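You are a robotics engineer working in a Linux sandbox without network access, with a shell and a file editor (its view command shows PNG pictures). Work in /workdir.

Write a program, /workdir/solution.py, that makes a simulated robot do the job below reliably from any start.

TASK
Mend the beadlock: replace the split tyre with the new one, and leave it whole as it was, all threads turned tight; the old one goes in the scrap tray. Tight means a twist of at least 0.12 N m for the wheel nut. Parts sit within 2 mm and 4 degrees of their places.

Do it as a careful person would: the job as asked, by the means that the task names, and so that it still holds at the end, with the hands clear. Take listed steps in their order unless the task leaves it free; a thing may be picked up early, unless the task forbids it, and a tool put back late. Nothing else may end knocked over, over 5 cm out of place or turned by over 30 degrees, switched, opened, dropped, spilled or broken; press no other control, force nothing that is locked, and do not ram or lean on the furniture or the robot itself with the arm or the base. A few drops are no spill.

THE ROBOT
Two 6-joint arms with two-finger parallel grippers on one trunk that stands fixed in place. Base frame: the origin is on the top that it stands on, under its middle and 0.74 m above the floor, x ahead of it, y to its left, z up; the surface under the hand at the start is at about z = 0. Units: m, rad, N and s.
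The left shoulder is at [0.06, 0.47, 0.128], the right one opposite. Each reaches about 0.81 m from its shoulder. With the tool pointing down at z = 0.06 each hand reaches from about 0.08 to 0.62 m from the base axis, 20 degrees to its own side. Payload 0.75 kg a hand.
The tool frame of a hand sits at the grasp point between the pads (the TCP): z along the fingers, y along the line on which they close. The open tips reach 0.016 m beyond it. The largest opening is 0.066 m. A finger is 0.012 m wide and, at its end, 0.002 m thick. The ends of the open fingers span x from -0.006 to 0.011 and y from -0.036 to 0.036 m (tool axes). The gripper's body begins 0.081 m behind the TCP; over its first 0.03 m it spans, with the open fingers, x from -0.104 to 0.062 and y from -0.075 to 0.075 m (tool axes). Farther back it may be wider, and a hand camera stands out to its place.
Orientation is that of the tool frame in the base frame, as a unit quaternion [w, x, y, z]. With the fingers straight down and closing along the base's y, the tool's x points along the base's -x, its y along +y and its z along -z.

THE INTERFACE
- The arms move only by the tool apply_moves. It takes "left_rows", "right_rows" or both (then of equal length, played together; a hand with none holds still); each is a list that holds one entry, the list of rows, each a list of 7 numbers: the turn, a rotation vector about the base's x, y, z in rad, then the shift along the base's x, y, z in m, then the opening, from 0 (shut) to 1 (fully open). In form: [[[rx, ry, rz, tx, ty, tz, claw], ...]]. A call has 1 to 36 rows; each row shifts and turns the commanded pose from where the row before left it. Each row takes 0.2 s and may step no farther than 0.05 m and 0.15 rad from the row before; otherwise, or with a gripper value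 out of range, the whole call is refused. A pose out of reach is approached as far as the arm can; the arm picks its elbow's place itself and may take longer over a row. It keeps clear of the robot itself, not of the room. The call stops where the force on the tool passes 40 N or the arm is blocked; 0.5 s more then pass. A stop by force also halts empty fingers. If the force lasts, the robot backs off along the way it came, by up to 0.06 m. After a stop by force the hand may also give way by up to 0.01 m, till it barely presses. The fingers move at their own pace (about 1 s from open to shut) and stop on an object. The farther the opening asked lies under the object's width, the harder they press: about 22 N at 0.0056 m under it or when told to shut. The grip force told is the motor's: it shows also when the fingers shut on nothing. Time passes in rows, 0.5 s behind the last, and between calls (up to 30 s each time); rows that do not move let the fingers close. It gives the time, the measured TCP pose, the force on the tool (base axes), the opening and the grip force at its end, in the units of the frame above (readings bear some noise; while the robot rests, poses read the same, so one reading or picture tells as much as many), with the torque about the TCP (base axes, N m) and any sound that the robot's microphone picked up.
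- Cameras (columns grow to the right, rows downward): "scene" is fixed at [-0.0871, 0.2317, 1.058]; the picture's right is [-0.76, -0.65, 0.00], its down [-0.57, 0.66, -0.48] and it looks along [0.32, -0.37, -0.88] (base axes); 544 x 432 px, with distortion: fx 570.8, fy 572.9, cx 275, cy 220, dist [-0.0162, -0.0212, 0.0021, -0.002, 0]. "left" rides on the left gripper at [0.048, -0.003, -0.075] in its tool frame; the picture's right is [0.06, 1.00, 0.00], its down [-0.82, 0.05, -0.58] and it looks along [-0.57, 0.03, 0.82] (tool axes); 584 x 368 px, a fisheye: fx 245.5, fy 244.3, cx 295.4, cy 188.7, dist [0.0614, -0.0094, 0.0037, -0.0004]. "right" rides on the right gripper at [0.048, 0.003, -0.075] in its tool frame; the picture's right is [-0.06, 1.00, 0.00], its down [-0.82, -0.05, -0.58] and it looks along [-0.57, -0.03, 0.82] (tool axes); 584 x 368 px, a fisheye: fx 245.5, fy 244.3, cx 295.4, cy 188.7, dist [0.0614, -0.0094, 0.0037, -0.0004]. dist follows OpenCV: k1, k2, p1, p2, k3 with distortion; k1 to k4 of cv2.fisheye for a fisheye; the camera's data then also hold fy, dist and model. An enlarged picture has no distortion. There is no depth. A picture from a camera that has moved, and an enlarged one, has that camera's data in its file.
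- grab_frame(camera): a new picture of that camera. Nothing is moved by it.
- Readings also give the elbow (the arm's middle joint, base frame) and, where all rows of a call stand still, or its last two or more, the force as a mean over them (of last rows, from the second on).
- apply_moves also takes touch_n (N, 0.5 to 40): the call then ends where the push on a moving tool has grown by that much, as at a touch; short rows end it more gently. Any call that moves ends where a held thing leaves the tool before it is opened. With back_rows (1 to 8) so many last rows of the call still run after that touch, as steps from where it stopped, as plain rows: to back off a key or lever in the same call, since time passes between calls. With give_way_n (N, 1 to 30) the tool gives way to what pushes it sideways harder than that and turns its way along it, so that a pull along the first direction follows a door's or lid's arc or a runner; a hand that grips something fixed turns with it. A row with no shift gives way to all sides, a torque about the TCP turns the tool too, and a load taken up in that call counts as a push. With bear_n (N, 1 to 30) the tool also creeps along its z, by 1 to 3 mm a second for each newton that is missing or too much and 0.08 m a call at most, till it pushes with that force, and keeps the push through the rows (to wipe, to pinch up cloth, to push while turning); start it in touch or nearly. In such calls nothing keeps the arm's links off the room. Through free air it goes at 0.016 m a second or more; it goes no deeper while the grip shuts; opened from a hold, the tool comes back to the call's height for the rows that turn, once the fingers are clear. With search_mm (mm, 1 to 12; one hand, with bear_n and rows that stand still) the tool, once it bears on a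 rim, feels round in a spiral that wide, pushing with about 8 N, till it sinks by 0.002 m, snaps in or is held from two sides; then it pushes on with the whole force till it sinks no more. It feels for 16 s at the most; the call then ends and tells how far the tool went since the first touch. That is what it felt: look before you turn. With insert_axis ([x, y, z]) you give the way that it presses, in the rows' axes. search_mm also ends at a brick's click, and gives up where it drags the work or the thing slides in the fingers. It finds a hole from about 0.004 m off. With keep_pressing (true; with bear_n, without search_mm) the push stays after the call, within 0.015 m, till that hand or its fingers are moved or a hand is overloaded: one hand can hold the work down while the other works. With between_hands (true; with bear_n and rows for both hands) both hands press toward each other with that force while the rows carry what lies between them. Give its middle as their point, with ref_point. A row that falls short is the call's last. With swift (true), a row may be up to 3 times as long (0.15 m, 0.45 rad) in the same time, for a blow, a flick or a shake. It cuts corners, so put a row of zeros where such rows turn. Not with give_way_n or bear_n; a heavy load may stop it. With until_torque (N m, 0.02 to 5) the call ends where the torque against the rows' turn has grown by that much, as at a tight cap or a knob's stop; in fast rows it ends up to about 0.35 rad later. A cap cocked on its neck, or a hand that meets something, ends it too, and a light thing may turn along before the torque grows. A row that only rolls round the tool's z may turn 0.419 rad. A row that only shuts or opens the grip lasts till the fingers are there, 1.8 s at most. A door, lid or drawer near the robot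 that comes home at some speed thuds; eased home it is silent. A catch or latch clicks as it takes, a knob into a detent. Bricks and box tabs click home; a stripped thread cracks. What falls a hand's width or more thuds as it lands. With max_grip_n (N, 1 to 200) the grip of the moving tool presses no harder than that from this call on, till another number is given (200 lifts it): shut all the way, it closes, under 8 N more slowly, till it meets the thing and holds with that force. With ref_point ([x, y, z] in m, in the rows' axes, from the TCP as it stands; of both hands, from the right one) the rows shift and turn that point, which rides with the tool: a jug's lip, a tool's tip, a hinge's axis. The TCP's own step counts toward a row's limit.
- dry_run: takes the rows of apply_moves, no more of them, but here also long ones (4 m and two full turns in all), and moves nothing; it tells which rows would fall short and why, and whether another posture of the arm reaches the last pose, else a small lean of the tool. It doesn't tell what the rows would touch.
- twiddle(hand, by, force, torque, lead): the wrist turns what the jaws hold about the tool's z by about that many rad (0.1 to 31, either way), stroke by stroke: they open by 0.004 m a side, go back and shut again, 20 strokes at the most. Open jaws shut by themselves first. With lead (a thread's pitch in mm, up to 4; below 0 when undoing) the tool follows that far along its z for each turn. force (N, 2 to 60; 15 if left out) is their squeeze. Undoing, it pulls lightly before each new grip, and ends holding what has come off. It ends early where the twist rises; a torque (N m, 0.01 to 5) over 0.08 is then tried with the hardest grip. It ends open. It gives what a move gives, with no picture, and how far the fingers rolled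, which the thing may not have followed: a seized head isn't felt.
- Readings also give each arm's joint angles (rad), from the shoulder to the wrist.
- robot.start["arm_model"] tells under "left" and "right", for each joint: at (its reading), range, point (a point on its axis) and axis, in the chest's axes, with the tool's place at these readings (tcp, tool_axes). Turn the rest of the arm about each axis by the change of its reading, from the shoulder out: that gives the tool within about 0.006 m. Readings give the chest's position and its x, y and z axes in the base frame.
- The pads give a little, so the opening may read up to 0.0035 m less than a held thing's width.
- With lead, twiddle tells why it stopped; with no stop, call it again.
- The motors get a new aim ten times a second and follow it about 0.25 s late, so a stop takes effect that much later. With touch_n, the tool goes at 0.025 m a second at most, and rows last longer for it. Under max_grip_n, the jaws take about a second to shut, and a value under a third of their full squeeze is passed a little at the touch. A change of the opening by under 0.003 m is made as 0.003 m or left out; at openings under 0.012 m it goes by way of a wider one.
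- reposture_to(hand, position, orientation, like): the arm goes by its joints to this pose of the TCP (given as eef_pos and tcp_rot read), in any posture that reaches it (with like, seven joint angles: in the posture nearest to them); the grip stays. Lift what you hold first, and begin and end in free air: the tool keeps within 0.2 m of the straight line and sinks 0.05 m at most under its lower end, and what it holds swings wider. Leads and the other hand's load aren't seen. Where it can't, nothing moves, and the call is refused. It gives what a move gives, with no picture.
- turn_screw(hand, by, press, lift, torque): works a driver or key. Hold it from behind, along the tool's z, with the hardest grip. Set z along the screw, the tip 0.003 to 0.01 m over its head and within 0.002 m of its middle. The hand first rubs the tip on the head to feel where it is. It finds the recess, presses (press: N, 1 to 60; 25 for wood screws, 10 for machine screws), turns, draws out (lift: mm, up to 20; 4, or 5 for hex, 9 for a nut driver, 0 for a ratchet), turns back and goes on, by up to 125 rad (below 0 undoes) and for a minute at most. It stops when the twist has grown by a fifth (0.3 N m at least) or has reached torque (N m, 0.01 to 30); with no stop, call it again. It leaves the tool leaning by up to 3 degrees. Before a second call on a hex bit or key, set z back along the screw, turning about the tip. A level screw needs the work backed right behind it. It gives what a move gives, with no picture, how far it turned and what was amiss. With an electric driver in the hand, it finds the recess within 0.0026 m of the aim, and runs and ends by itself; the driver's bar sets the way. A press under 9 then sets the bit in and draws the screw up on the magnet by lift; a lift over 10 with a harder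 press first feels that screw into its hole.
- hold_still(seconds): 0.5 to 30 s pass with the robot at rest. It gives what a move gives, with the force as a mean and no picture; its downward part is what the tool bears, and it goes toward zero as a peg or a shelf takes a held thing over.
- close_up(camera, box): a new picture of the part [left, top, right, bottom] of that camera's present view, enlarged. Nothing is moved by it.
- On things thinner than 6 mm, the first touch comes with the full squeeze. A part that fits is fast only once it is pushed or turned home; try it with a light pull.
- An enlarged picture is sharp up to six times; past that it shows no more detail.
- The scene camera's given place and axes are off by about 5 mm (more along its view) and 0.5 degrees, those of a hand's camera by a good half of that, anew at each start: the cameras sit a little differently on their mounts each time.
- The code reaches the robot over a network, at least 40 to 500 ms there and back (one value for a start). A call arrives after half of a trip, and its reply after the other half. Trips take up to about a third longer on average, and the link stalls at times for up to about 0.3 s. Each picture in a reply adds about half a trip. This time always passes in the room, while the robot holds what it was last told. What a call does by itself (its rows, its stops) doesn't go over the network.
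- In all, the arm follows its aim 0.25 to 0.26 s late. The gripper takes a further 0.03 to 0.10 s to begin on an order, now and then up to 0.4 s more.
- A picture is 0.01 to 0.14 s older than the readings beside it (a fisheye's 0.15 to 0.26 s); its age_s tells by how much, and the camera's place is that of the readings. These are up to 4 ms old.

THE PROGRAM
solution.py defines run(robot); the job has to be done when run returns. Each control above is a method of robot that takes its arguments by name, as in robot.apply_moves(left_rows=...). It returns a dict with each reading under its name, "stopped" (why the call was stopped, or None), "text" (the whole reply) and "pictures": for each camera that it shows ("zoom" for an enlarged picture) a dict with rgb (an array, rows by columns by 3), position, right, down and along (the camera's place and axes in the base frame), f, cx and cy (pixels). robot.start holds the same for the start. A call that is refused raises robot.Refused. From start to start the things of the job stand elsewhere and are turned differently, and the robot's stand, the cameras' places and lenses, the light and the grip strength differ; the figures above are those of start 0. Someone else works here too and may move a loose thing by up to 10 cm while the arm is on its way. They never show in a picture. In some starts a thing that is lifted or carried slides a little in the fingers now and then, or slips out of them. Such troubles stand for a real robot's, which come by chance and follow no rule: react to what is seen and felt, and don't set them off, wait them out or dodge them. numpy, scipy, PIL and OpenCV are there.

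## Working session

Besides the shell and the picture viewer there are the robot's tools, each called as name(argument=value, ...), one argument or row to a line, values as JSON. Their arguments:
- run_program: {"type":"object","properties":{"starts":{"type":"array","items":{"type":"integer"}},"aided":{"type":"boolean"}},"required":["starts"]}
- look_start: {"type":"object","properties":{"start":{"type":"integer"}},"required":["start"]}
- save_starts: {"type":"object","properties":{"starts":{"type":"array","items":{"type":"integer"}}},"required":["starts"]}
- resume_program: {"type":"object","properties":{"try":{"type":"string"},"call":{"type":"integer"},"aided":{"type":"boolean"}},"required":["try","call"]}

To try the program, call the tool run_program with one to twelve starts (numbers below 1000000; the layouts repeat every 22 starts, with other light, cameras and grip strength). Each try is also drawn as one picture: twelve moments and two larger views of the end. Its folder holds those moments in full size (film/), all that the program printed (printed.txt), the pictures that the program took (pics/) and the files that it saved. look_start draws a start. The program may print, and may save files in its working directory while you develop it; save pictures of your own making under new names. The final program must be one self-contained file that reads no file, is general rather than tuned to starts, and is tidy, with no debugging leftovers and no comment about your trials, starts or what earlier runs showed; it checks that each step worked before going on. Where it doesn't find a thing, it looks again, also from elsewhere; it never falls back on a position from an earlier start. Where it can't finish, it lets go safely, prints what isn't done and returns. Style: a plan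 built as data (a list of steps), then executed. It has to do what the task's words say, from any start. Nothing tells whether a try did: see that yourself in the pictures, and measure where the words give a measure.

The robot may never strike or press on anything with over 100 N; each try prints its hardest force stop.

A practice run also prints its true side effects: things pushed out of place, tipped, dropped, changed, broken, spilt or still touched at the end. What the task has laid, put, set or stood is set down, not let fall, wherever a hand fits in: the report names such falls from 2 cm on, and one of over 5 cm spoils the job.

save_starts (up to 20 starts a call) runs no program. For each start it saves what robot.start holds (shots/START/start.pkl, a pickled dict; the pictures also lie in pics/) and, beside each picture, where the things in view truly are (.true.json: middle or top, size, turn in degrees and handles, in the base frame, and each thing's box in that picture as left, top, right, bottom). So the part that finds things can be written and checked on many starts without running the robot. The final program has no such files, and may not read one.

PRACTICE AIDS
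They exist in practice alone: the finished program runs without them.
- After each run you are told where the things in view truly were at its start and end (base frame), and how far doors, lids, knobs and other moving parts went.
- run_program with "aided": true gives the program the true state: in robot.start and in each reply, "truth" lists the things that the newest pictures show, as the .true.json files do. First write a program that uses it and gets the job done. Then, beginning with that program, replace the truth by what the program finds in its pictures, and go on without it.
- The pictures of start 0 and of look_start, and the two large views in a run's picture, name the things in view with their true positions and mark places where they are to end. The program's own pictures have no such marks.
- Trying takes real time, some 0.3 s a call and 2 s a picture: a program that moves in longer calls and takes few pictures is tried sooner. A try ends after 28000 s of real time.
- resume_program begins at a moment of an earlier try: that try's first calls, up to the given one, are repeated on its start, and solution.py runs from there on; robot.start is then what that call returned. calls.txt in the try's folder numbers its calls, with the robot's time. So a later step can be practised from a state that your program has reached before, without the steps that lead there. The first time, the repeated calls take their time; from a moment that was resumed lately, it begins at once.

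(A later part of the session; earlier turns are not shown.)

```bash
cd /workdir && ls && wc -l src/*.py && cat build.sh && cat src/10_geometry.py src/20_arm.py
```

```text
__pycache__
an1.py
an2.py
an3.py
an4.py
ba0.py
ba1.py
ba2.py
build.sh
core.py
dev_log.py
dev_resume.py
devview.py
dims.py
dims2.py
ed.py
exp.py
exp_b.py
exp_c.py
exp_d.py
exp_e.py
exp_f.py
exp_g.py
exp_h.py
exp_head.py
exp_i.py
fing.py
lay.py
lib0.py
mapview.py
mont.py
notes.py
pics
q.py
refit.py
runs
shots
show.py
solution.py
src
src_old
start0
t1.py
t2.py
t3.py
tmp
  128 src/10_geometry.py
  171 src/20_arm.py
   34 src/25_hand.py
   74 src/30_camera.py
  114 src/40_edges.py
  143 src/50_things.py
   71 src/55_table.py
   55 src/58_fallen.py
   81 src/60_eye.py
  476 src/70_job.py
 1347 total
#!/bin/bash
# dev build: all sources + optional extras + recorder
cat src/[0-8]*.py > solution.py; echo >> solution.py; cat "$@" dev_log.py >> solution.py; python3 -m py_compile solution.py && echo built
from itertools import chain
from operator import itemgetter

import cv2
import numpy as np
from scipy.ndimage import minimum_filter1d
from scipy.optimize import least_squares
from scipy.spatial.transform import Rotation

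MM = 0.001
DEG = np.pi / 180
UP = np.array([0.0, 0.0, 1.0])


# ---------------------------------------------------------------- geometry

def frame(position=(0, 0, 0), turn=(0, 0, 0)):
    """A 4x4 pose from a position and a rotation vector or matrix."""
    pose = np.eye(4)
    turn = np.asarray(turn, float)
    pose[:3, :3] = turn if turn.ndim == 2 else cv2.Rodrigues(turn)[0]
    pose[:3, 3] = position
    return pose


def inverse(pose):
    return frame(-pose[:3, :3].T @ pose[:3, 3], pose[:3, :3].T)


def apply(pose, points):
    return np.asarray(points, float) @ pose[:3, :3].T + pose[:3, 3]


def shifted(pose, shift):
    return frame(pose[:3, 3] + shift, pose[:3, :3])


def offset(start, end):
    """Shift and rotation vector, in world axes, that take one pose to another."""
    turn = Rotation.from_matrix(end[:3, :3] @ start[:3, :3].T).as_rotvec()
    return np.r_[end[:3, 3] - start[:3, 3], turn]


def moved(pose, step):
    """The inverse of offset: the pose after that shift and turn."""
    return frame(pose[:3, 3] + step[:3], frame(turn=step[3:])[:3, :3] @ pose[:3, :3])


def hand_down(position, yaw):
    """Tool pose with the fingers straight down; at yaw 0 they close along y."""
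    return frame(position, (0, 0, yaw)) @ frame(turn=np.diag([-1.0, 1.0, -1.0]))


def yaw_of(tool):
    return np.arctan2(-tool[0, 1], tool[1, 1])


def turn_of(pose):
    return np.arctan2(pose[1, 0], pose[0, 0])


def lean(pose):
    """Angle between the pose's z axis and the vertical, either way up."""
    return np.arccos(min(1.0, abs(pose[2, 2])))


def wrap(angle, period=2 * np.pi):
    return (angle + period / 2) % period - period / 2


def norm(vector):
    return np.linalg.norm(vector, axis=-1)


def unit(vector):
    return vector / (norm(vector) + 1e-12)


def ramp(value, zero, one):
    return np.clip((value - zero) / (one - zero), 0, 1)


class Chain:
    """The right arm's kinematics, over its six real joints."""
    JOINTS = [0, 1, 3, 4, 5, 6]

    def __init__(self, start):
        model = start["arm_model"]["right"]
        chest = np.array(start["chest position"])
        self.home = np.array(model["at"])[self.JOINTS]
        self.limits = np.array(model["range"])[self.JOINTS]
        self.points = np.array(model["point"])[self.JOINTS] + chest
        self.axes = np.array(model["axis"])[self.JOINTS]
        self.axes /= norm(self.axes)[:, None]
        tool_axes = Rotation.from_matrix(np.array(model["tool_axes"]).T).as_matrix()
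        self.tool = frame(np.array(model["tcp"]) + chest, tool_axes)

    def forward(self, q):
        """Tool pose, Jacobian, and the elbow's place."""
        pose, axes, points = np.eye(4), [], []
        for axis, point, angle in zip(self.axes, self.points, q - self.home):
            axes.append(pose[:3, :3] @ axis)
            points.append(apply(pose, point))
            turn = cv2.Rodrigues(axis * angle)[0]
            pose = pose @ frame(point - turn @ point, turn)
        pose = pose @ self.tool
        axes = np.array(axes)
        return pose, np.vstack([np.cross(axes, pose[:3, 3] - np.array(points)).T, axes.T]), points[2]

    def pose(self, q):
        return self.forward(q)[0]

    def jacobian(self, q):
        return self.forward(q)[1]

    def elbow(self, q):
        return self.forward(q)[2]

    def solve(self, target, q):
        """Joint angles near q that reach the target."""
        for _ in range(40):
            pose, jacobian, _ = self.forward(q)
            error = offset(pose, target)
            if np.abs(error).max() < 1e-6:
                break
            step = np.linalg.solve(jacobian.T @ jacobian + 1e-6 * np.eye(6), jacobian.T @ error)
            q = q + step * min(1.0, 0.3 / np.abs(step).max())
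        return q


# ---------------------------------------------------------------- the arm

OPEN_WIDTH = 66 * MM
TIPS = np.array([0, 0, 16 * MM])
NEAREST_WALL, ELBOW_ROOM = -0.57, 0.08


class Arm:
    """Moves the right hand to true poses.

    Each joint rests anywhere within a friction band round its aim. The band's middle and half
    width are learned while moving; a joint is aimed at the band's edge while it has to move and
    at the middle to rest. `zero` holds the joints' errors as found with the hand camera, and `wall`
    the y of the wall on the right, which the elbow has to keep off.
    """
    HALF_BAND = np.array([2.5, 15, 10, 4, 5, 3]) * 1e-3
    SCATTER = np.array([1.0, 1.5, 1.5, 2, 2.5, 3]) * 1e-3

    def __init__(self, robot):
        self.robot = robot
        self.chain = Chain(robot.start)
        self.zero, self.wall = np.zeros(6), NEAREST_WALL
        self.claw = min(1.0, robot.start["right_gripper_width"] / OPEN_WIDTH)
        self.band = np.stack([np.zeros(6), self.HALF_BAND], axis=1)
        self.doubt = np.array([np.diag([(0.6 * h + 3e-3) ** 2, (0.3 * h) ** 2]) for h in self.HALF_BAND])
        self.read(robot.start)
        self.aim = self.q.copy()

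    def read(self, reply):
        """Take in a reply; the tool's pose refines the coarser joint readings."""
        self.reply = reply
        self.width = reply["right_gripper_width"]
        w, x, y, z = reply["right_tcp_rot"]
        told = frame(reply["right_eef_pos"], Rotation.from_quat([x, y, z, w]).as_matrix())
        q = np.array(reply["right_joint angles"])[Chain.JOINTS]
        pose, jacobian, _ = self.chain.forward(q)
        weight = np.array([12, 12, 12, 1, 1, 1.0])
        self.q = q + np.linalg.lstsq(np.vstack([jacobian * weight[:, None], np.eye(6)]),
                                     np.r_[offset(pose, told) * weight, np.zeros(6)], rcond=None)[0]

    @property
    def pose(self):
        return self.chain.pose(self.q + self.zero)

    def joints_for(self, target, near=None):
        return self.chain.solve(target, (self.q if near is None else near) + self.zero) - self.zero

    def elbow_room(self, q):
        return self.chain.elbow(q + self.zero)[1] - self.wall - ELBOW_ROOM

    def joints_off_wall(self, target, near):
        """Joints for the target; where the elbow would swing back to the wall, the hand leans instead."""
        q = self.joints_for(target, near)
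        for tilt in np.arange(1, 30) * DEG:
            if self.elbow_room(q) > 0:
                break
            q = self.joints_for(moved(target, tilt * np.array([0, 0, 0, -np.sin(q[0]), np.cos(q[0]), 0])), q)
        return q

    def lost_aim(self):
        """The robot has set its aim anew: take the joints to rest in their bands' middles."""
        self.aim = self.q + self.band[:, 0]
        self.doubt[:, 0, 0] += (0.6 * self.HALF_BAND + 2e-3) ** 2

    def play(self, aims, claw=None, **options):
        """Send joint aims as rows; returns why the robot stopped, if it did."""
        self.claw = self.claw if claw is None else float(np.clip(claw, 0, 1))
        rows, pose = [], self.chain.pose(self.aim)
        for aim in aims:
            following = self.chain.pose(aim)
            step = offset(pose, following)
            parts = int(max(norm(step[:3]) / 0.049, norm(step[3:]) / 0.148)) + 1
            rows += [[float(v) for v in np.r_[step[3:], step[:3]] / parts] + [self.claw]] * parts
            pose = following
        for first in range(0, len(rows), 36):
            self.read(self.robot.apply_moves(right_rows=[rows[first:first + 36]], **options))
            if self.reply["stopped"]:
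                self.lost_aim()
                return self.reply["stopped"]
        self.aim = aims[-1].copy()
        return None

    def line(self, targets, speed):
        """Joint angles, one set a row, along straight lines through the targets.

        The last joint goes the way round that stays within its range.
        """
        path = [self.q]
        for target in targets:
            q = path[-1]
            pose = self.chain.pose(q + self.zero)
            turn = pose[:3, :3].T @ target[:3, :3]
            roll = np.arctan2(turn[1, 0] - turn[0, 1], turn[0, 0] + turn[1, 1])
            step = offset(pose, target @ frame(turn=(0, 0, -roll)))
            ends = q[5], np.clip(wrap(self.joints_for(moved(pose, step), q)[5] + roll), -3.0, 3.0)
            count = int(max(norm(step[:3]) / (0.2 * speed), norm(step[3:]) / 0.12, np.ptp(ends) / 0.13)) + 1
            for share in np.linspace(0, 1, count + 1)[1:]:
                q = self.joints_off_wall(moved(pose, step * share), q)
                path.append(np.r_[q[:5], np.interp(share, (0, 1), ends)])

    def follow(self, path, learn=True, claw=None):
        """Lead the joints along the path against their friction, then let them rest."""
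        middle, half = self.band.T
        steps = np.diff(path, axis=0)
        ahead = path[np.minimum(np.arange(len(steps)) + 4, len(steps))] - path[:-1]
        sense = np.zeros_like(steps)
        for k in range(len(steps)):
            before = sense[k - 1] if k else np.zeros(6)
            travel = ahead[k] if k else np.where(np.abs(ahead[0]) > 4e-4, ahead[0], 0)
            sense[k] = np.where(np.abs(travel) > 4e-4, np.sign(travel), before)
        aims = [path[0] + middle + 0.8 * half * sense[0]]
        aims += list(path[1:] + middle + half * sense)
        aims += [aims[-1]] * 2 + [path[-1] + middle]
        stopped = self.play(aims, claw)
        if learn and not stopped:
            self.learn(path, sense[-1])
        return stopped

    def learn(self, path, sense):
        """A Kalman step on each joint's band from how far it fell short."""
        travel = np.abs(np.diff(path, axis=0)).sum(axis=0).max()
        for j in np.flatnonzero(sense):
            self.doubt[j] += np.diag([1.0, 0.3]) * ((0.02 * travel) ** 2 + 0.5e-3 ** 2)
            edge = np.array([1.0, sense[j]])
            short = path[-1, j] - self.q[j]
            if short * sense[j] > 0 and abs(self.q[j] - path[0, j]) < 0.3 * abs(path[-1, j] - path[0, j]):
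                short += sense[j] * (0.08 * self.band[j, 1] + 0.5e-3)
            gain = self.doubt[j] @ edge / (edge @ self.doubt[j] @ edge + self.SCATTER[j] ** 2)
            self.band[j] += gain * short
            self.band[j, 1] = np.clip(self.band[j, 1], 0.3 * self.HALF_BAND[j], 2.2 * self.HALF_BAND[j])
            self.doubt[j] -= np.outer(gain, edge @ self.doubt[j])

    def move(self, *targets, speed=0.15, learn=True, claw=None):
        return self.follow(self.line(targets, speed), learn, claw)

    def settle(self, target, within=0.4 * MM, tries=5):
        """Small moves till the fingertips are that near their place; returns the miss."""
        for attempt in range(tries + 1):
            error = offset(self.pose, target)
            miss = apply(target, TIPS) - apply(self.pose, TIPS)
            askew = norm(error[3:5]) > 0.6 * DEG or abs(error[5]) > 1.2 * DEG
            if attempt == tries or (norm(miss * (1, 1, 0.6)) < within and not askew):
                break
            if askew:
                goal = self.joints_for(target)
            else:
                jacobian = self.chain.jacobian(self.q + self.zero)
                goal = self.q + np.r_[np.linalg.solve(jacobian[:3, :3], miss), 0, 0, 0]
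            if self.follow(np.array([self.q, goal])):
                break
        return norm(miss)

    def wriggle(self, target):
        """A short move, kept up while the last joint turns to and fro, so that a part on a rim slides in."""
        twist = 0.14 * np.array([0, 0, 0, 1, 2, 1, 0, -1, -2, -1, 0])
        path = self.q + np.outer(np.minimum(np.arange(len(twist)) / 2, 1), self.joints_for(target) - self.q)
        path[:, 5] += twist
        return self.follow(path, learn=False)

    def roll(self, turn, rise=0.0):
        """Turn the last joint, clockwise from above, while the other joints only give a slight rise."""
        step = np.linalg.solve(self.chain.jacobian(self.q), np.r_[UP * rise, 0, 0, 0])
        step[5] = turn
        return self.play(self.aim + np.outer(np.linspace(0, 1, int(abs(turn) / 0.145) + 2)[1:], step))

    def grip(self, width):
        self.play([self.aim], width / OPEN_WIDTH)
        return self.width
```

```bash
cd /workdir && cat src/25_hand.py src/30_camera.py src/40_edges.py
```

```text
# ---------------------------------------------------------------- the hand's shape

def half_spaces(rows):
    """Rows (a, b, c, d) that mean a x + b y + c z <= d, in mm, scaled to distances in m."""
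    rows = np.array(rows, float)
    return rows / norm(rows[:, :3])[:, None] * (1, 1, 1, MM)


def finger(width, side):
    """One finger as a wedge in the tool's frame."""
    half = width / 2 / MM
    return half_spaces([(0, -side, 0, -half), (0, side, 0.49, half + 10.4), (1, 0, 0.19, 11.7),
                        (-1, 0, 0.37, 6.9), (0, 0, 1, 16), (0, 0, -1, 81)])


def behind(planes, points, eye, margin):
    """Which points a convex body hides from the eye."""
    here = planes[:, 3] + margin - points @ planes[:, :3].T
    there = planes[:, 3] + margin - planes[:, :3] @ eye
    share = here / (here - there + 1e-12)
    enter = np.where(here < 0, np.where(there > 0, share, 2), 0).max(axis=1)
    leave = np.where((there < 0) & (here >= 0), share, 1).min(axis=1)
    return enter < leave


def clearance(tool, width, obstacles):
    """How far the fingers and the gripper's body stay from a cloud of points."""
    points = apply(inverse(tool), obstacles)
    jaws = np.r_[finger(width, 1)[1:], finger(width, -1)[1:2]]
    body = half_spaces([(1, 0, 0, 64), (-1, 0, 0, 104), (0, 1, 0, 75), (0, -1, 0, 75), (0, 0, 1, -81)])
    camera = half_spaces([(1, 0, 0, 72), (-1, 0, 0, -25), (0, 1, 0, 25), (0, -1, 0, 25), (0, 0, 1, -63)])
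    return min((points @ planes[:, :3].T - planes[:, 3]).max(axis=1).min(initial=1.0) for planes in (jaws, body, camera))


# ---------------------------------------------------------------- pictures

class Picture:
    """A picture of the hand camera: its lens, the camera's `pose`, and the hand that it was taken with."""

    def __init__(self, data):
        self.rgb = data["rgb"]
        self.focal = np.array([data["f"], data.get("fy", data["f"])])
        self.centre = np.array([data["cx"], data["cy"]])
        self.fisheye = np.array(data["dist"], float) if data.get("model") == "fisheye" else None
        axes = np.array([data["right"], data["down"], data["along"]]).T
        self.pose = frame(data["position"], Rotation.from_matrix(axes).as_matrix())
        self.smooth = cv2.GaussianBlur(self.rgb.astype(np.float32), (0, 0), 0.8)
        self.cast = np.zeros(3)
        self.joints, self.tool, self.width = None, None, OPEN_WIDTH

    def project(self, points):
        """Pixels of world points; points that the lens can't see land far outside."""
        x, y, z = np.moveaxis(apply(inverse(self.pose), points), -1, 0)
        radius = np.hypot(x, y) + 1e-12
        angle = np.arctan2(radius, z)
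        if self.fisheye is None:
            scale = 1 / np.maximum(z, 1e-6)
        else:
            scale = angle * np.polyval([*self.fisheye[::-1], 1], angle ** 2) / radius
        pixels = np.stack([x * scale, y * scale], -1) * self.focal + self.centre
        return np.where((angle < 1.05)[..., None], pixels, -9e3)

    def shows(self, pixels, margin=1):
        height, width = self.rgb.shape[:2]
        return ((pixels >= margin) & (pixels <= (width - 1 - margin, height - 1 - margin))).all(axis=-1)

    def in_sight(self, points, bodies=(), margin=0.7 * MM):
        """Which points lie in the picture, hidden neither by a finger nor by one of the (thing, pose) bodies."""
        seen = self.shows(self.project(points), 4)
        for thing, pose in bodies:
            seen &= ~thing.hides(pose, points, self.pose[:3, 3], 2 * margin)
        if self.tool is not None:
            local, eye = (apply(inverse(self.tool), p) for p in (points, self.pose[:3, 3]))
            for side in (1, -1):
                seen &= ~behind(finger(self.width, side), local, eye, margin)
        return seen

    def sample(self, pixels):
        """Colours at a grid (rows by columns by 2) of pixels."""
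        return cv2.remap(self.smooth, pixels.astype(np.float32), None, cv2.INTER_LINEAR,
                         borderMode=cv2.BORDER_REPLICATE)

    def tones(self, colours):
        """Redness, blueness and lightness, on log scales on which the wooden top is zero."""
        red, green, blue = np.moveaxis(np.log(colours + 4.0), -1, 0)
        tones = np.stack([red - green, blue - green, np.log(colours.mean(axis=-1) + 4.0)], -1)
        return np.moveaxis(tones - self.cast, -1, 0)


MATERIALS = {
    "blue": lambda r, b, l: ramp(b - r, 0.7, 0.95) * ramp(-r, 0.25, 0.4),
    "wood": lambda r, b, l: ramp(abs(b - r), 0.34, 0.2) * ramp(abs(r), 0.25, 0.15) * ramp(l, -1.2, -0.9),
    "red": lambda r, b, l: ramp(r, 0.2, 0.38) * ramp(b, -0.3, -0.12),
    "orange": lambda r, b, l: ramp(r, 0.15, 0.3) * ramp(b, -0.15, -0.4),
    "yellow": lambda r, b, l: ramp(b, -0.15, -0.35) * ramp(r, 0.2, 0.1),
    "white": lambda r, b, l: ramp(b - r, 0.2, 0.3) * ramp(b - r, 0.85, 0.7) * ramp(l, -0.5, -0.1),
    "grey": lambda r, b, l: ramp(b - r, 0.12, 0.24) * ramp(b - r, 0.85, 0.7) * ramp(l, -1.2, -0.9),
    "black": lambda r, b, l: ramp(l, -0.45, -0.75) * ramp(abs(b - r - 0.4), 0.55, 0.4),
    "any": lambda r, b, l: np.ones_like(r),
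}


def likeness(materials, tones):
    """How much the tones look like one of the materials, or with '-' in front like none of them."""
    value = np.max([MATERIALS[name](*tones) for name in materials.lstrip("-").split()], axis=0)
    return 1 - value if materials.startswith("-") else value


# ---------------------------------------------------------------- fitting shapes to edges

class Edges:
    """Points on edges of a body, with their outward directions and the materials on both sides."""

    def __init__(self, points, outward, inside, outside=None, weight=1.0, along=None):
        self.points, self.outward = np.broadcast_arrays(np.array(points, float), outward)
        self.along = np.cross(UP, self.outward) if along is None else np.broadcast_to(along, self.points.shape)
        self.inside, self.outside, self.weight = inside, outside or "-" + inside, weight


def around(count):
    angles = (np.arange(count) + 0.5) * 2 * np.pi / count
    return np.stack([np.cos(angles), np.sin(angles), np.zeros(count)], axis=1)


def outline(eye, corners, spokes, sense=1):
    """Of a profile's (radius, height) corners, the one that the eye sees farthest out (or in) along each spoke."""
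    radius, height = np.array(corners, float).T * MM
    slope = (radius[None] - (spokes @ eye)[:, None]) / np.maximum(eye[2] - height, 1e-3)[None]
    best = (sense * slope).argmax(axis=1)
    return spokes * radius[best, None] + UP * height[best, None]


def rim(eye, corners, inside, outside=None, weight=1.0, sense=1, centre=(0, 0, 0)):
    """The outline of a turned shape or, with sense -1, of a bore."""
    spokes = around(int(14 + 2.4 * corners[0][0]))
    return Edges(outline(eye - centre, corners, spokes, sense) + centre, spokes * sense, inside, outside, weight)


def border(eye, halves, heights, inside, outside):
    """The four sides of a box's outline, without its rounded corners."""
    sides = []
    for axis in (0, 1):
        line = np.outer(np.arange(8 - halves[1 - axis], halves[1 - axis] - 7, 3.0), np.eye(3)[1 - axis]) * MM
        for outward in (np.eye(3)[axis], -np.eye(3)[axis]):
            corner = outline(eye, [(halves[axis] + grow, z) for grow, z in heights], outward[None])
            sides.append(Edges(line + corner, outward, inside, outside))
    return sides


def find_edges(picture, edges, keep, pose, reach):
    """Search across the kept edge points, `reach` pixels either way: the points matched, their pixels and normals."""
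    points = apply(pose, edges.points[keep])
    pixels = picture.project(points)
    along, outward = (picture.project(points + 1e-4 * way[keep] @ pose[:3, :3].T) - pixels
                      for way in (edges.along, edges.outward))
    normals = along[:, ::-1] * (1, -1) / (norm(along)[:, None] + 1e-12)
    normals *= np.sign((outward * normals).sum(axis=1))[:, None]

    gap = 3
    steps = np.arange(-reach - gap, reach + gap + 1.0)
    grid = pixels[:, None] + steps[None, :, None] * normals[:, None]
    colours = picture.sample(grid)
    tones, valid = picture.tones(colours), picture.shows(grid)
    inner, outer = slice(0, -2 * gap), slice(2 * gap, None)
    sides = (likeness(edges.inside, tones) * valid)[:, inner] * (likeness(edges.outside, tones) * valid)[:, outer]
    change = colours[:, outer] - colours[:, inner]
    slope = ((colours[:, gap + 1:1 - gap] - colours[:, gap - 1:-1 - gap]) * change).sum(axis=-1) / (norm(change) + 1e-6)
    peak = np.zeros_like(slope, bool)
    peak[:, 1:-1] = (slope[:, 1:-1] >= slope[:, :-2]) & (slope[:, 1:-1] > slope[:, 2:])
    quality = sides * peak * ramp(slope, 3, 12)
    best = (quality * slope.clip(0) ** 0.5 * np.exp(-0.7 * (steps[gap:-gap] / reach) ** 2)).argmax(axis=1)
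    rows = np.flatnonzero(quality[np.arange(len(best)), best] > 0.3)
    best = best[rows]
    before, top, after = (slope[rows, best + k] for k in (-1, 0, 1))
    place = steps[best + gap] + 0.5 * (before - after) / (before - 2 * top + after - 1e-9)
    return edges.points[keep][rows], pixels[rows] + place[:, None] * normals[rows], normals[rows]


class Fit:
    """A fitted pose, how many edge points agree with it, and their share of those in sight."""

    def __init__(self, pose, count=0, share=0.0):
        self.pose, self.count, self.share = pose, count, share

    def __bool__(self):
        return self.count >= 20 and self.share >= 0.45


def fit_shape(picture, thing, guess, doubt, reach, bodies=(), start=None):
    """Fit a thing's pose to its edges, searching `reach` metres round them at first.

    `doubt` is the guess's spread in shift (mm) and turn (degrees), in the guess's own axes.
    """
    pose = guess if start is None else start
    axes = np.kron(np.eye(2), guess[:3, :3])
    prior = axes @ np.diag(1 / (np.array(doubt) * np.repeat([MM, DEG], 3)) ** 2) @ axes.T
    widest = max(6.0, reach * picture.focal[0] / norm(pose[:3, 3] - picture.pose[:3, 3]))
    for span in np.geomspace(widest, 3, int(np.log(widest / 3) / 0.45) + 2).round().astype(int):
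        eye, found, looked = apply(inverse(pose), picture.pose[:3, 3]), [], 0
        for edges in thing.edges(eye):
            points = apply(pose, edges.points)
            keep = picture.in_sight(points, bodies) & ~thing.hides(pose, points, picture.pose[:3, 3], -0.5 * MM)
            if keep.any() and (edges.weight == 1 or span < 12):
                matches = find_edges(picture, edges, keep, pose, span)
                found.append((*matches, np.full(len(matches[0]), edges.weight)))
                looked += keep.sum() * edges.weight
        if sum(len(group[0]) for group in found) < 10:
            return Fit(pose)
        points, pixels, normals, weights = map(np.concatenate, zip(*found))

        def misses(at):
            return ((picture.project(apply(at, points)) - pixels) * normals).sum(axis=1)

        for width in np.geomspace(span, max(0.8, span / 8), 5):
            miss = misses(pose)
            slopes = np.stack([misses(moved(pose, step)) - miss for step in np.eye(6) * 1e-5], axis=1) / 1e-5
            weighted = slopes.T * weights / (1 + (miss / width) ** 2) ** 2 / max(1.0, 0.3 * span) ** 2
            pose = moved(pose, -np.linalg.solve(weighted @ slopes + prior, weighted @ miss + prior @ offset(guess, pose)))
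    agree = np.abs(misses(pose)) < 1.5
    return Fit(pose, int(agree.sum()), float(weights[agree].sum() / looked))
```

```bash
cd /workdir && cat src/50_things.py src/55_table.py src/58_fallen.py src/60_eye.py
```

```text
# ---------------------------------------------------------------- the things (sizes in mm)

class Thing:
    """A thing's bulk as tubes (inner and outer radius, foot, top), and its look from above."""

    def __init__(self, name, tubes, colour=None, size=None, level=None):
        self.name, self.tubes, self.colour = name, np.array(tubes, float).reshape(-1, 4) * MM, colour
        self.radius, self.height = self.tubes[:, [1, 3]].max(axis=0, initial=0)
        self.size = np.array(size) * MM if size else np.full(2, 2 * self.radius)
        self.level = level * MM if level else self.height / 2

    def hides(self, pose, points, eye, margin):
        """Which points the thing hides from the eye."""
        points, eye = apply(inverse(pose), points), apply(inverse(pose), eye)
        ray = eye - points
        rise = np.where(np.abs(ray[:, 2]) > 1e-9, ray[:, 2], 1e-9)
        nearest = -(points[:, :2] * ray[:, :2]).sum(axis=1) / ((ray[:, :2] ** 2).sum(axis=1) + 1e-12)
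        covered = np.zeros(len(points), bool)
        for inner, outer, foot, top in self.tubes:
            ends = np.clip((np.array([[foot + 0.3 * MM], [top - 0.3 * MM]]) - points[:, 2]) / rise, 0, 1)
            enter, leave = ends.min(axis=0), ends.max(axis=0)
            radii = [norm(points[:, :2] + ray[:, :2] * t[:, None]) for t in (enter, leave, nearest.clip(enter, leave))]
            covered |= (leave > enter) & (radii[2] < outer + margin) & (np.maximum(*radii[:2]) > inner - margin)
        return covered

    def cloud(self):
        """Points on the thing's outside."""
        return np.concatenate([around(24) * outer + UP * z for _, outer, foot, top in self.tubes
                               for z in np.linspace(foot, top, int((top - foot) / 0.012) + 2)])


class Part(Thing):
    """A part of the wheel.

    On the stand its foot lies at `seat`; it starts onto the drum or stud at `entry`, if lined up
    within `play`. The fingers, opened to `opening`, take it with their tips `tips` over its foot and
    with its axis `inset` toward the camera, where the pads are; they then read `width`.
    """

    def __init__(self, name, tubes, colour, rims, seat, entry, play, opening, tips, inset, width):
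        super().__init__(name, tubes, colour)
        self.rims, self.reversible = rims, len(tubes) == 1
        self.level = self.waist = self.tubes[self.tubes[:, 1].argmax(), 2:].mean()
        self.seat, self.entry, self.play = np.array([seat, entry, play]) * MM
        self.opening, self.tips, self.inset, self.width = np.array([opening, tips, inset, width]) * MM

    def edges(self, eye):
        return [rim(eye, *spec) for spec in self.rims]

    def grasping(self, spot, yaw):
        """The hand's pose for taking the part that stands on the spot."""
        return hand_down(spot + TIPS + UP * self.tips, yaw) @ frame((-self.inset, 0, 0))


NUT = Part("wheel nut", [(4.3, 9, 0, 4), (4.3, 14, 4, 14.5)], "red",
           [([(14.05, 4), (14.05, 14.1)], "red"), ([(4.36, 14.5)], "red", "any", 0.5, -1)],
           seat=87, entry=98.7, play=0.7, opening=44, tips=2, inset=1, width=26.7)
FACE = Part("wheel face", [(18.6, 24.4, 0, 4), (4.5, 10, 0, 14)], "white",
            [([(24.3, 0), (24.45, 4)], "white"), ([(9.95, 14)], "white grey", "any", 0.3),
             ([(4.45, 14)], "white grey", "any", 0.3, -1)],
            seat=73, entry=98.7, play=0.7, opening=36, tips=6, inset=3, width=18.6)
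RING = Part("bead ring", [(21.9, 26, 0.7, 8)], "orange",
            [([(26.05, 0.7), (26.05, 7.3)], "orange"), ([(21.85, 1.2), (21.85, 6.8)], "orange", None, 1, -1)],
            seat=65, entry=70.5, play=0.8, opening=66, tips=1.8, inset=3.5, width=50.5)
NEW_TYRE = Part("new tyre", [(22.3, 28.5, 0, 26)], "black yellow",
                [([(24.8, 26)], "yellow"), ([(23.55, 26)], "yellow", None, 1, -1)],
                seat=39, entry=70.5, play=0.8, opening=66, tips=12, inset=2.5, width=56.1)
OLD_TYRE = Part("split tyre", [(22.3, 28.3, 0, 26)], "grey",
                [([(28.3, 2.2), (28.3, 23.8)], "grey", "-grey"), ([(22.3, 25.2)], "grey", "any", 0.5, -1)],
                seat=39, entry=70.5, play=0.8, opening=66, tips=12, inset=2.5, width=56.1)


class Stand(Thing):
    """The tyre stand, known by its blue plate; `whole` adds the edges of the wheel as it is found."""

    def __init__(self, whole=False):
        wheel = [(0, 28.3, 41, 63), (0, 26, 65, 73), (0, 24.4, 73, 77), (0, 14, 91, 101.5)]
        super().__init__("tyre stand", [(0, 12, 8, 36), (0, 25, 36, 39), (0, 21, 39, 70.5), (0, 4, 70.5, 98.7)]
                         + wheel * whole, "blue", (76, 110), 4)
        self.whole = whole

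    def edges(self, eye):
        groups = border(eye, (37.9, 55), [(0, 0), (0, 7.3)], "blue", "wood")
        groups += [rim(eye, [(3.9, 8)], "-blue", "blue", 0.4, centre=np.array([x, y, 0]) * MM)
                   for x in (-28.25, 28.25) for y in (-45.35, 45.35)]
        if self.whole:
            groups += [rim(eye, [(r, z + part.seat / MM) for r, z in part.rims[0][0]], part.colour)
                       for part in (RING, FACE, NUT)]
        return groups

    def cloud(self):
        corners = [(x, y, 0.008) for x in (-0.038, 0, 0.038) for y in np.linspace(-0.055, 0.055, 7)]
        return np.r_[super().cloud(), corners]


class Tray(Thing):
    FLOOR = 4 * MM

    def __init__(self):
        super().__init__("scrap tray", [], "red", (100, 120), 18)
        self.radius, self.height = 78 * MM, 30 * MM

    def edges(self, eye):
        return border(eye, (50, 60), [(-3, 1), (0, 29)], "red", "wood")

    def cloud(self):
        along = np.linspace(-1, 1, 13)
        return np.array([(*(self.size / 2 * p), self.height) for t in along for s in (-1, 1) for p in ((t, s), (s, t))])


class Fingers(Thing):
    """The outline of the open fingers' ends, in the tool's frame."""
    LINES = [((8.96, 3.25, 14.55), (13.34, 15.03, -9.45), (1, 0, 0)),
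             ((7.5, -0.1, 16), (0, -0.1, 16), (0, -1, 0)),
             ((-1.42, 0.08, 14.55), (-10.34, 2.62, -9.45), (-1, 0, 0))]

    def __init__(self, width):
        super().__init__("fingers", [])
        self.width = width

    def edges(self, eye):
        lines = [np.array(line) * MM * (1, side, 1) + np.outer((1, 1, 0), (0, side * self.width / 2, 0))
                 for line in self.LINES for side in (1, -1)]
        return [Edges(np.linspace(start, end, 16), outward / MM, "black", along=(end - start) / norm(end - start))
                for start, end, outward in lines]


STAND, WHOLE_WHEEL, TRAY = Stand(), Stand(whole=True), Tray()
POST = Thing("post", [(0, 58, 0, 20), (0, 45, 20, 400)])
ARM_FOOT = Thing("arm's foot", [(0, 100, 0, 30), (0, 62, 30, 190)])


def spoke_angle(picture, pose, bodies):
    """Which way the face's six spokes point, to a sixth of a turn."""
    ways = around(180)
    points = apply(pose, ways * 16.5 * MM + UP * 4 * MM)
    seen = picture.in_sight(points, bodies) & ~FACE.hides(pose, points, picture.pose[:3, 3], 0)
    red, blue, light = picture.tones(picture.sample(picture.project(points[seen])[None])[0])
    whiteness = light + np.minimum(blue - red, 0.5)
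    wave = np.exp(6j * (np.arctan2(ways[seen, 1], ways[seen, 0]) + turn_of(pose)))
    return np.angle((whiteness - whiteness.mean()) @ wave) / 6


# ---------------------------------------------------------------- the table

class Table:
    """A map of the top, made of wide pictures laid flat on it: where it is bare, and what stands round it."""
    CELL = 2 * MM
    CELLS = np.stack(np.meshgrid(np.arange(-0.02, 0.54, CELL), np.arange(-0.74, 0.14, CELL), 0.0), axis=-1)[:, :, 0]
    LEAFLET_HEIGHT, LEAFLET_SLOPE = 0.265, 0.366

    def __init__(self):
        self.bare = np.zeros(self.CELLS.shape[:2], bool)
        self.leaflet_foot = np.full(len(self.CELLS), np.inf)
        self.wall = NEAREST_WALL

    @classmethod
    def cell_at(cls, spot):
        index = np.round((spot - cls.CELLS[0, 0])[..., 1::-1] / cls.CELL).clip(0, np.subtract(cls.CELLS.shape[:2], 1))
        return tuple(np.moveaxis(index.astype(int), -1, 0))

    def in_front(self, spots):
        """Which spots lie on this side of the leaflet and the wall."""
        foot = minimum_filter1d(self.leaflet_foot, 15)[self.cell_at(spots)[0]]
        return (spots[..., 0] < foot - 2 * MM) & (spots[..., 1] > self.wall + 2 * MM)

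    def flatten(self, picture, level, bodies):
        """The tones of the cells at that height, and which of them are in sight."""
        cells = self.CELLS + UP * level
        seen = picture.in_sight(cells.reshape(-1, 3), bodies, 2 * MM).reshape(cells.shape[:2])
        return picture.tones(picture.sample(picture.project(cells))), seen

    @staticmethod
    def patches(mask, operation, size):
        mask = cv2.morphologyEx(mask.astype(np.uint8), operation, np.ones((size, size), np.uint8))
        return cv2.findContours(mask, cv2.RETR_EXTERNAL, cv2.CHAIN_APPROX_SIMPLE)[0]

    def update(self, picture, bodies=()):
        tones, seen = self.flatten(picture, 0, bodies)
        wood = cv2.medianBlur((likeness("wood", tones) > 0.5).astype(np.uint8), 3)
        self.bare = np.where(seen, wood > 0, self.bare)
        self.wall = self.CELLS[self.bare.sum(axis=1) > 25, 0, 1].min(initial=self.wall)
        seen &= self.CELLS[..., 1] > self.wall + 10 * MM
        paper = np.zeros(seen.shape, np.uint8)
        for patch in self.patches((likeness("white", tones) > 0.5) & seen, cv2.MORPH_OPEN, 3):
            if max(cv2.minAreaRect(patch)[1]) * self.CELL > 0.13:
                cv2.fillConvexPoly(paper, cv2.convexHull(patch), 1)
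        self.leaflet_foot = np.minimum(self.leaflet_foot, np.where(paper, self.CELLS[..., 0], np.inf).min(axis=1))

    def surround(self):
        """Points on the leaflet's slanting face and on the wall."""
        rows, heights = np.flatnonzero(np.isfinite(self.leaflet_foot))[::4], np.linspace(0, self.LEAFLET_HEIGHT, 23)
        leaflet = [(self.leaflet_foot[row] + self.LEAFLET_SLOPE * z, self.CELLS[row, 0, 1], z) for row in rows for z in heights]
        return np.array(leaflet + [(x, self.wall, z) for x in self.CELLS[0, ::12, 0] for z in heights[::2]])

    def candidates(self, picture, thing, bodies=()):
        """The patches of the thing's colour and size in front of the leaflet, as (doubt, pose), the likeliest first."""
        tones, seen = self.flatten(picture, thing.level, bodies)
        seen &= self.in_front(self.CELLS)
        found = []
        for patch in self.patches((likeness(thing.colour, tones) > 0.5) & seen, cv2.MORPH_CLOSE, 3):
            middle, sides, angle = cv2.minAreaRect(patch)
            misfit = norm(np.log((np.sort(sides) + 1) * self.CELL / thing.size))
            turn = wrap(angle * DEG + (sides[0] > sides[1]) * np.pi / 2, np.pi)
            spot = self.CELLS[0, 0] + np.r_[middle, 0] * self.CELL
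            if misfit < 0.5:
                found.append((misfit + norm(spot[:2] - picture.pose[:2, 3]), frame(spot, (0, 0, turn))))
        return sorted(found, key=itemgetter(0))

    def room(self):
        """For each cell, how far the top is known to be bare all round it."""
        return cv2.distanceTransform(np.pad(self.bare, 1).astype(np.uint8), cv2.DIST_L2, 5)[1:-1, 1:-1] * self.CELL


# ---------------------------------------------------------------- a part that lies anyhow

class Silhouette:
    """How much a picture shows of a part's colour, on a screen of points behind a spot."""

    def __init__(self, picture, part, spot, span, bodies, table):
        self.eye = picture.pose[:3, 3]
        ray = spot - self.eye
        sideways = unit(np.cross(picture.pose[:3, 1], ray))
        right, down = np.meshgrid(*[np.linspace(-span, span, 56)] * 2)
        rays = ray + right[..., None] * sideways + down[..., None] * np.cross(unit(ray), sideways)
        points = self.eye + 1.4 * rays
        colour = likeness(part.colour, picture.tones(picture.sample(picture.project(points)))).ravel()
        points, rays = points.reshape(-1, 3), rays.reshape(-1, 3)
        ground = self.eye - rays * self.eye[2] / np.minimum(rays[:, 2:], -1e-6)
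        seen = picture.in_sight(points, bodies) & (table.in_front(ground) | (colour < 0.3))
        self.points, self.colour = points[seen], colour[seen]


def meeting_point(silhouettes):
    """The point nearest to the lines of sight through the silhouettes' middles."""
    across = [np.eye(3) - np.outer(*[unit(s.colour @ (s.points - s.eye))] * 2) for s in silhouettes]
    return np.linalg.lstsq(sum(across), sum(a @ s.eye for a, s in zip(across, silhouettes)), rcond=None)[0]


def overlap(part, middle, silhouettes):
    """Common area over joint area of the silhouettes and the part, given its middle's pose."""
    common = joint = 0.0
    for silhouette in silhouettes:
        covered = part.hides(middle @ frame(-UP * part.waist), silhouette.points, silhouette.eye, 0)
        common += silhouette.colour[covered].sum()
        joint += covered.sum() + silhouette.colour[~covered].sum()
    return common / (joint + 1.0)


def climb(part, seeds, silhouettes, shift, turn):
    """Improve poses of the part's middle by ever smaller random steps; the best as (overlap, pose)."""
    random = np.random.default_rng(0)
    ranked = [(overlap(part, seed, silhouettes), seed) for seed in seeds]
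    for scale in np.geomspace(1, 0.1, 6):
        for index, best in enumerate(ranked):
            for step in random.normal(size=(int(16 / scale ** 0.6), 6)) * np.repeat([shift, turn], 3) * scale:
                pose = moved(best[1], step * (random.random(6) < 0.6))
                best = max(best, (overlap(part, pose, silhouettes), pose), key=itemgetter(0))
            ranked[index] = best
        ranked = sorted(ranked, key=itemgetter(0), reverse=True)[:len(ranked) // 2 + 1]
    return ranked[0]


def any_way_up(spot):
    """Poses on a spot whose axes spread all round."""
    tilts = [(0, 0, 0), (np.pi, 0, 0), *around(6) * 0.8, *around(10) * np.pi / 2, *around(6) * (np.pi - 0.8)]
    return [frame(spot, tilt) for tilt in tilts]


# ---------------------------------------------------------------- the hand camera

class Eye:
    """The right hand's camera. It calibrates its mount and the arm's joints on the tyre stand."""

    def __init__(self, robot, arm):
        self.robot, self.arm = robot, arm
        self.wide = Picture(robot.start["pictures"]["right"])
        self.mount = self.told_mount = inverse(arm.pose) @ self.wide.pose
        self.zero, self.cast = np.zeros(6), np.zeros(3)
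        self.sightings, self.fingertips = [], []

    def adopt(self, data):
        arm, picture = self.arm, Picture(data)
        arm.zero = self.zero
        arm.q = picture.joints = arm.chain.solve(picture.pose @ inverse(self.told_mount), arm.q)
        picture.tool, picture.width = arm.pose, arm.width
        picture.pose, picture.cast = arm.pose @ self.mount, self.cast
        return picture

    def frame(self):
        return self.adopt(self.robot.grab_frame(camera="right")["pictures"]["right"])

    def zoom(self, points, margin=8):
        """An enlarged picture that holds these world points."""
        self.wide.pose = self.arm.pose @ self.mount
        size = np.array(self.wide.rgb.shape[1::-1])
        pixels = np.clip(self.wide.project(points), 0, size)
        low, high = pixels.min(axis=0), pixels.max(axis=0)
        half = np.clip((high - low).max() / 2 + margin, 45, 140)
        middle = np.clip((low + high) / 2, half, size - half)
        box = [int(v) for v in np.r_[middle - half, middle + half]]
        return self.adopt(self.robot.close_up(camera="right", box=box)["pictures"]["zoom"])

    def learn_wood(self):
        """Take the commonest colour under the camera as the wooden top's."""
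        picture = self.frame()
        cells = Table.CELLS[::3, ::3]
        tones = picture.tones(picture.sample(picture.project(cells)))
        near = picture.in_sight(cells.reshape(-1, 3)).reshape(cells.shape[:2]) & (norm(cells - picture.tool[:3, 3]) < 0.37)
        self.cast = self.cast + np.median(tones[:, near], axis=1)

    def sight_fingers(self):
        """Note where the camera sees the middle between the open fingertips."""
        tool, fingers = self.arm.pose, Fingers(self.arm.width)
        picture = self.zoom(apply(tool, np.concatenate([edges.points for edges in fingers.edges(None)])), 15)
        picture.tool = None
        fit = fit_shape(picture, fingers, tool, (3, 3, 3, 0.3, 0.3, 0.3), 8 * MM)
        if fit.share > 0.7:
            self.fingertips.append(apply(inverse(picture.pose) @ fit.pose, TIPS))

    def sight_stand(self, picture, seen):
        """Add a sighting of the stand and refit joints and mount; returns the stand's pose."""
        self.sightings.append((picture.joints, inverse(picture.pose) @ seen))
        spread = np.r_[np.array([1.2, 1, 1, 3, 3, 4]) * DEG, [2.5 * MM] * 3, [0.25 * DEG] * 3, 1, 1, 1]
        hub = frame((0, 0, 70 * MM))

        def unpack(x):
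            return x[:6], self.told_mount @ frame(x[6:9], x[9:12]), frame((x[12], x[13], 0), (0, 0, x[14]))

        def misses(x):
            zero, mount, stand = unpack(x)
            errors = [offset(stand @ hub, self.arm.chain.pose(q + zero) @ mount @ relative @ hub)
                      for q, relative in self.sightings]
            tips = [(apply(mount, point) - TIPS) / (0.4 * MM) for point in self.fingertips]
            return np.r_[np.ravel(errors / np.repeat([0.7 * MM, 0.12 * DEG], 3)), np.ravel(tips), x / spread]

        start = np.r_[self.zero, np.zeros(6), seen[:2, 3], turn_of(seen)]
        self.zero, self.mount, stand = unpack(least_squares(misses, start, x_scale=np.minimum(spread, 0.02)).x)
        self.arm.zero = self.zero
        return stand

    def take_fix(self, picture, stand, bodies):
        """Correct the hand's pose, till the next picture, by where this one shows the stand's plate."""
        fit = fit_shape(picture, STAND, stand, (1, 1, 1, 0.08, 0.08, 0.3), 4 * MM, bodies)
        if fit:
            picture.tool = stand @ inverse(fit.pose) @ picture.tool
            picture.pose = picture.tool @ self.mount
            self.arm.zero = self.arm.chain.solve(picture.tool, self.arm.q + self.zero) - self.arm.q
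```

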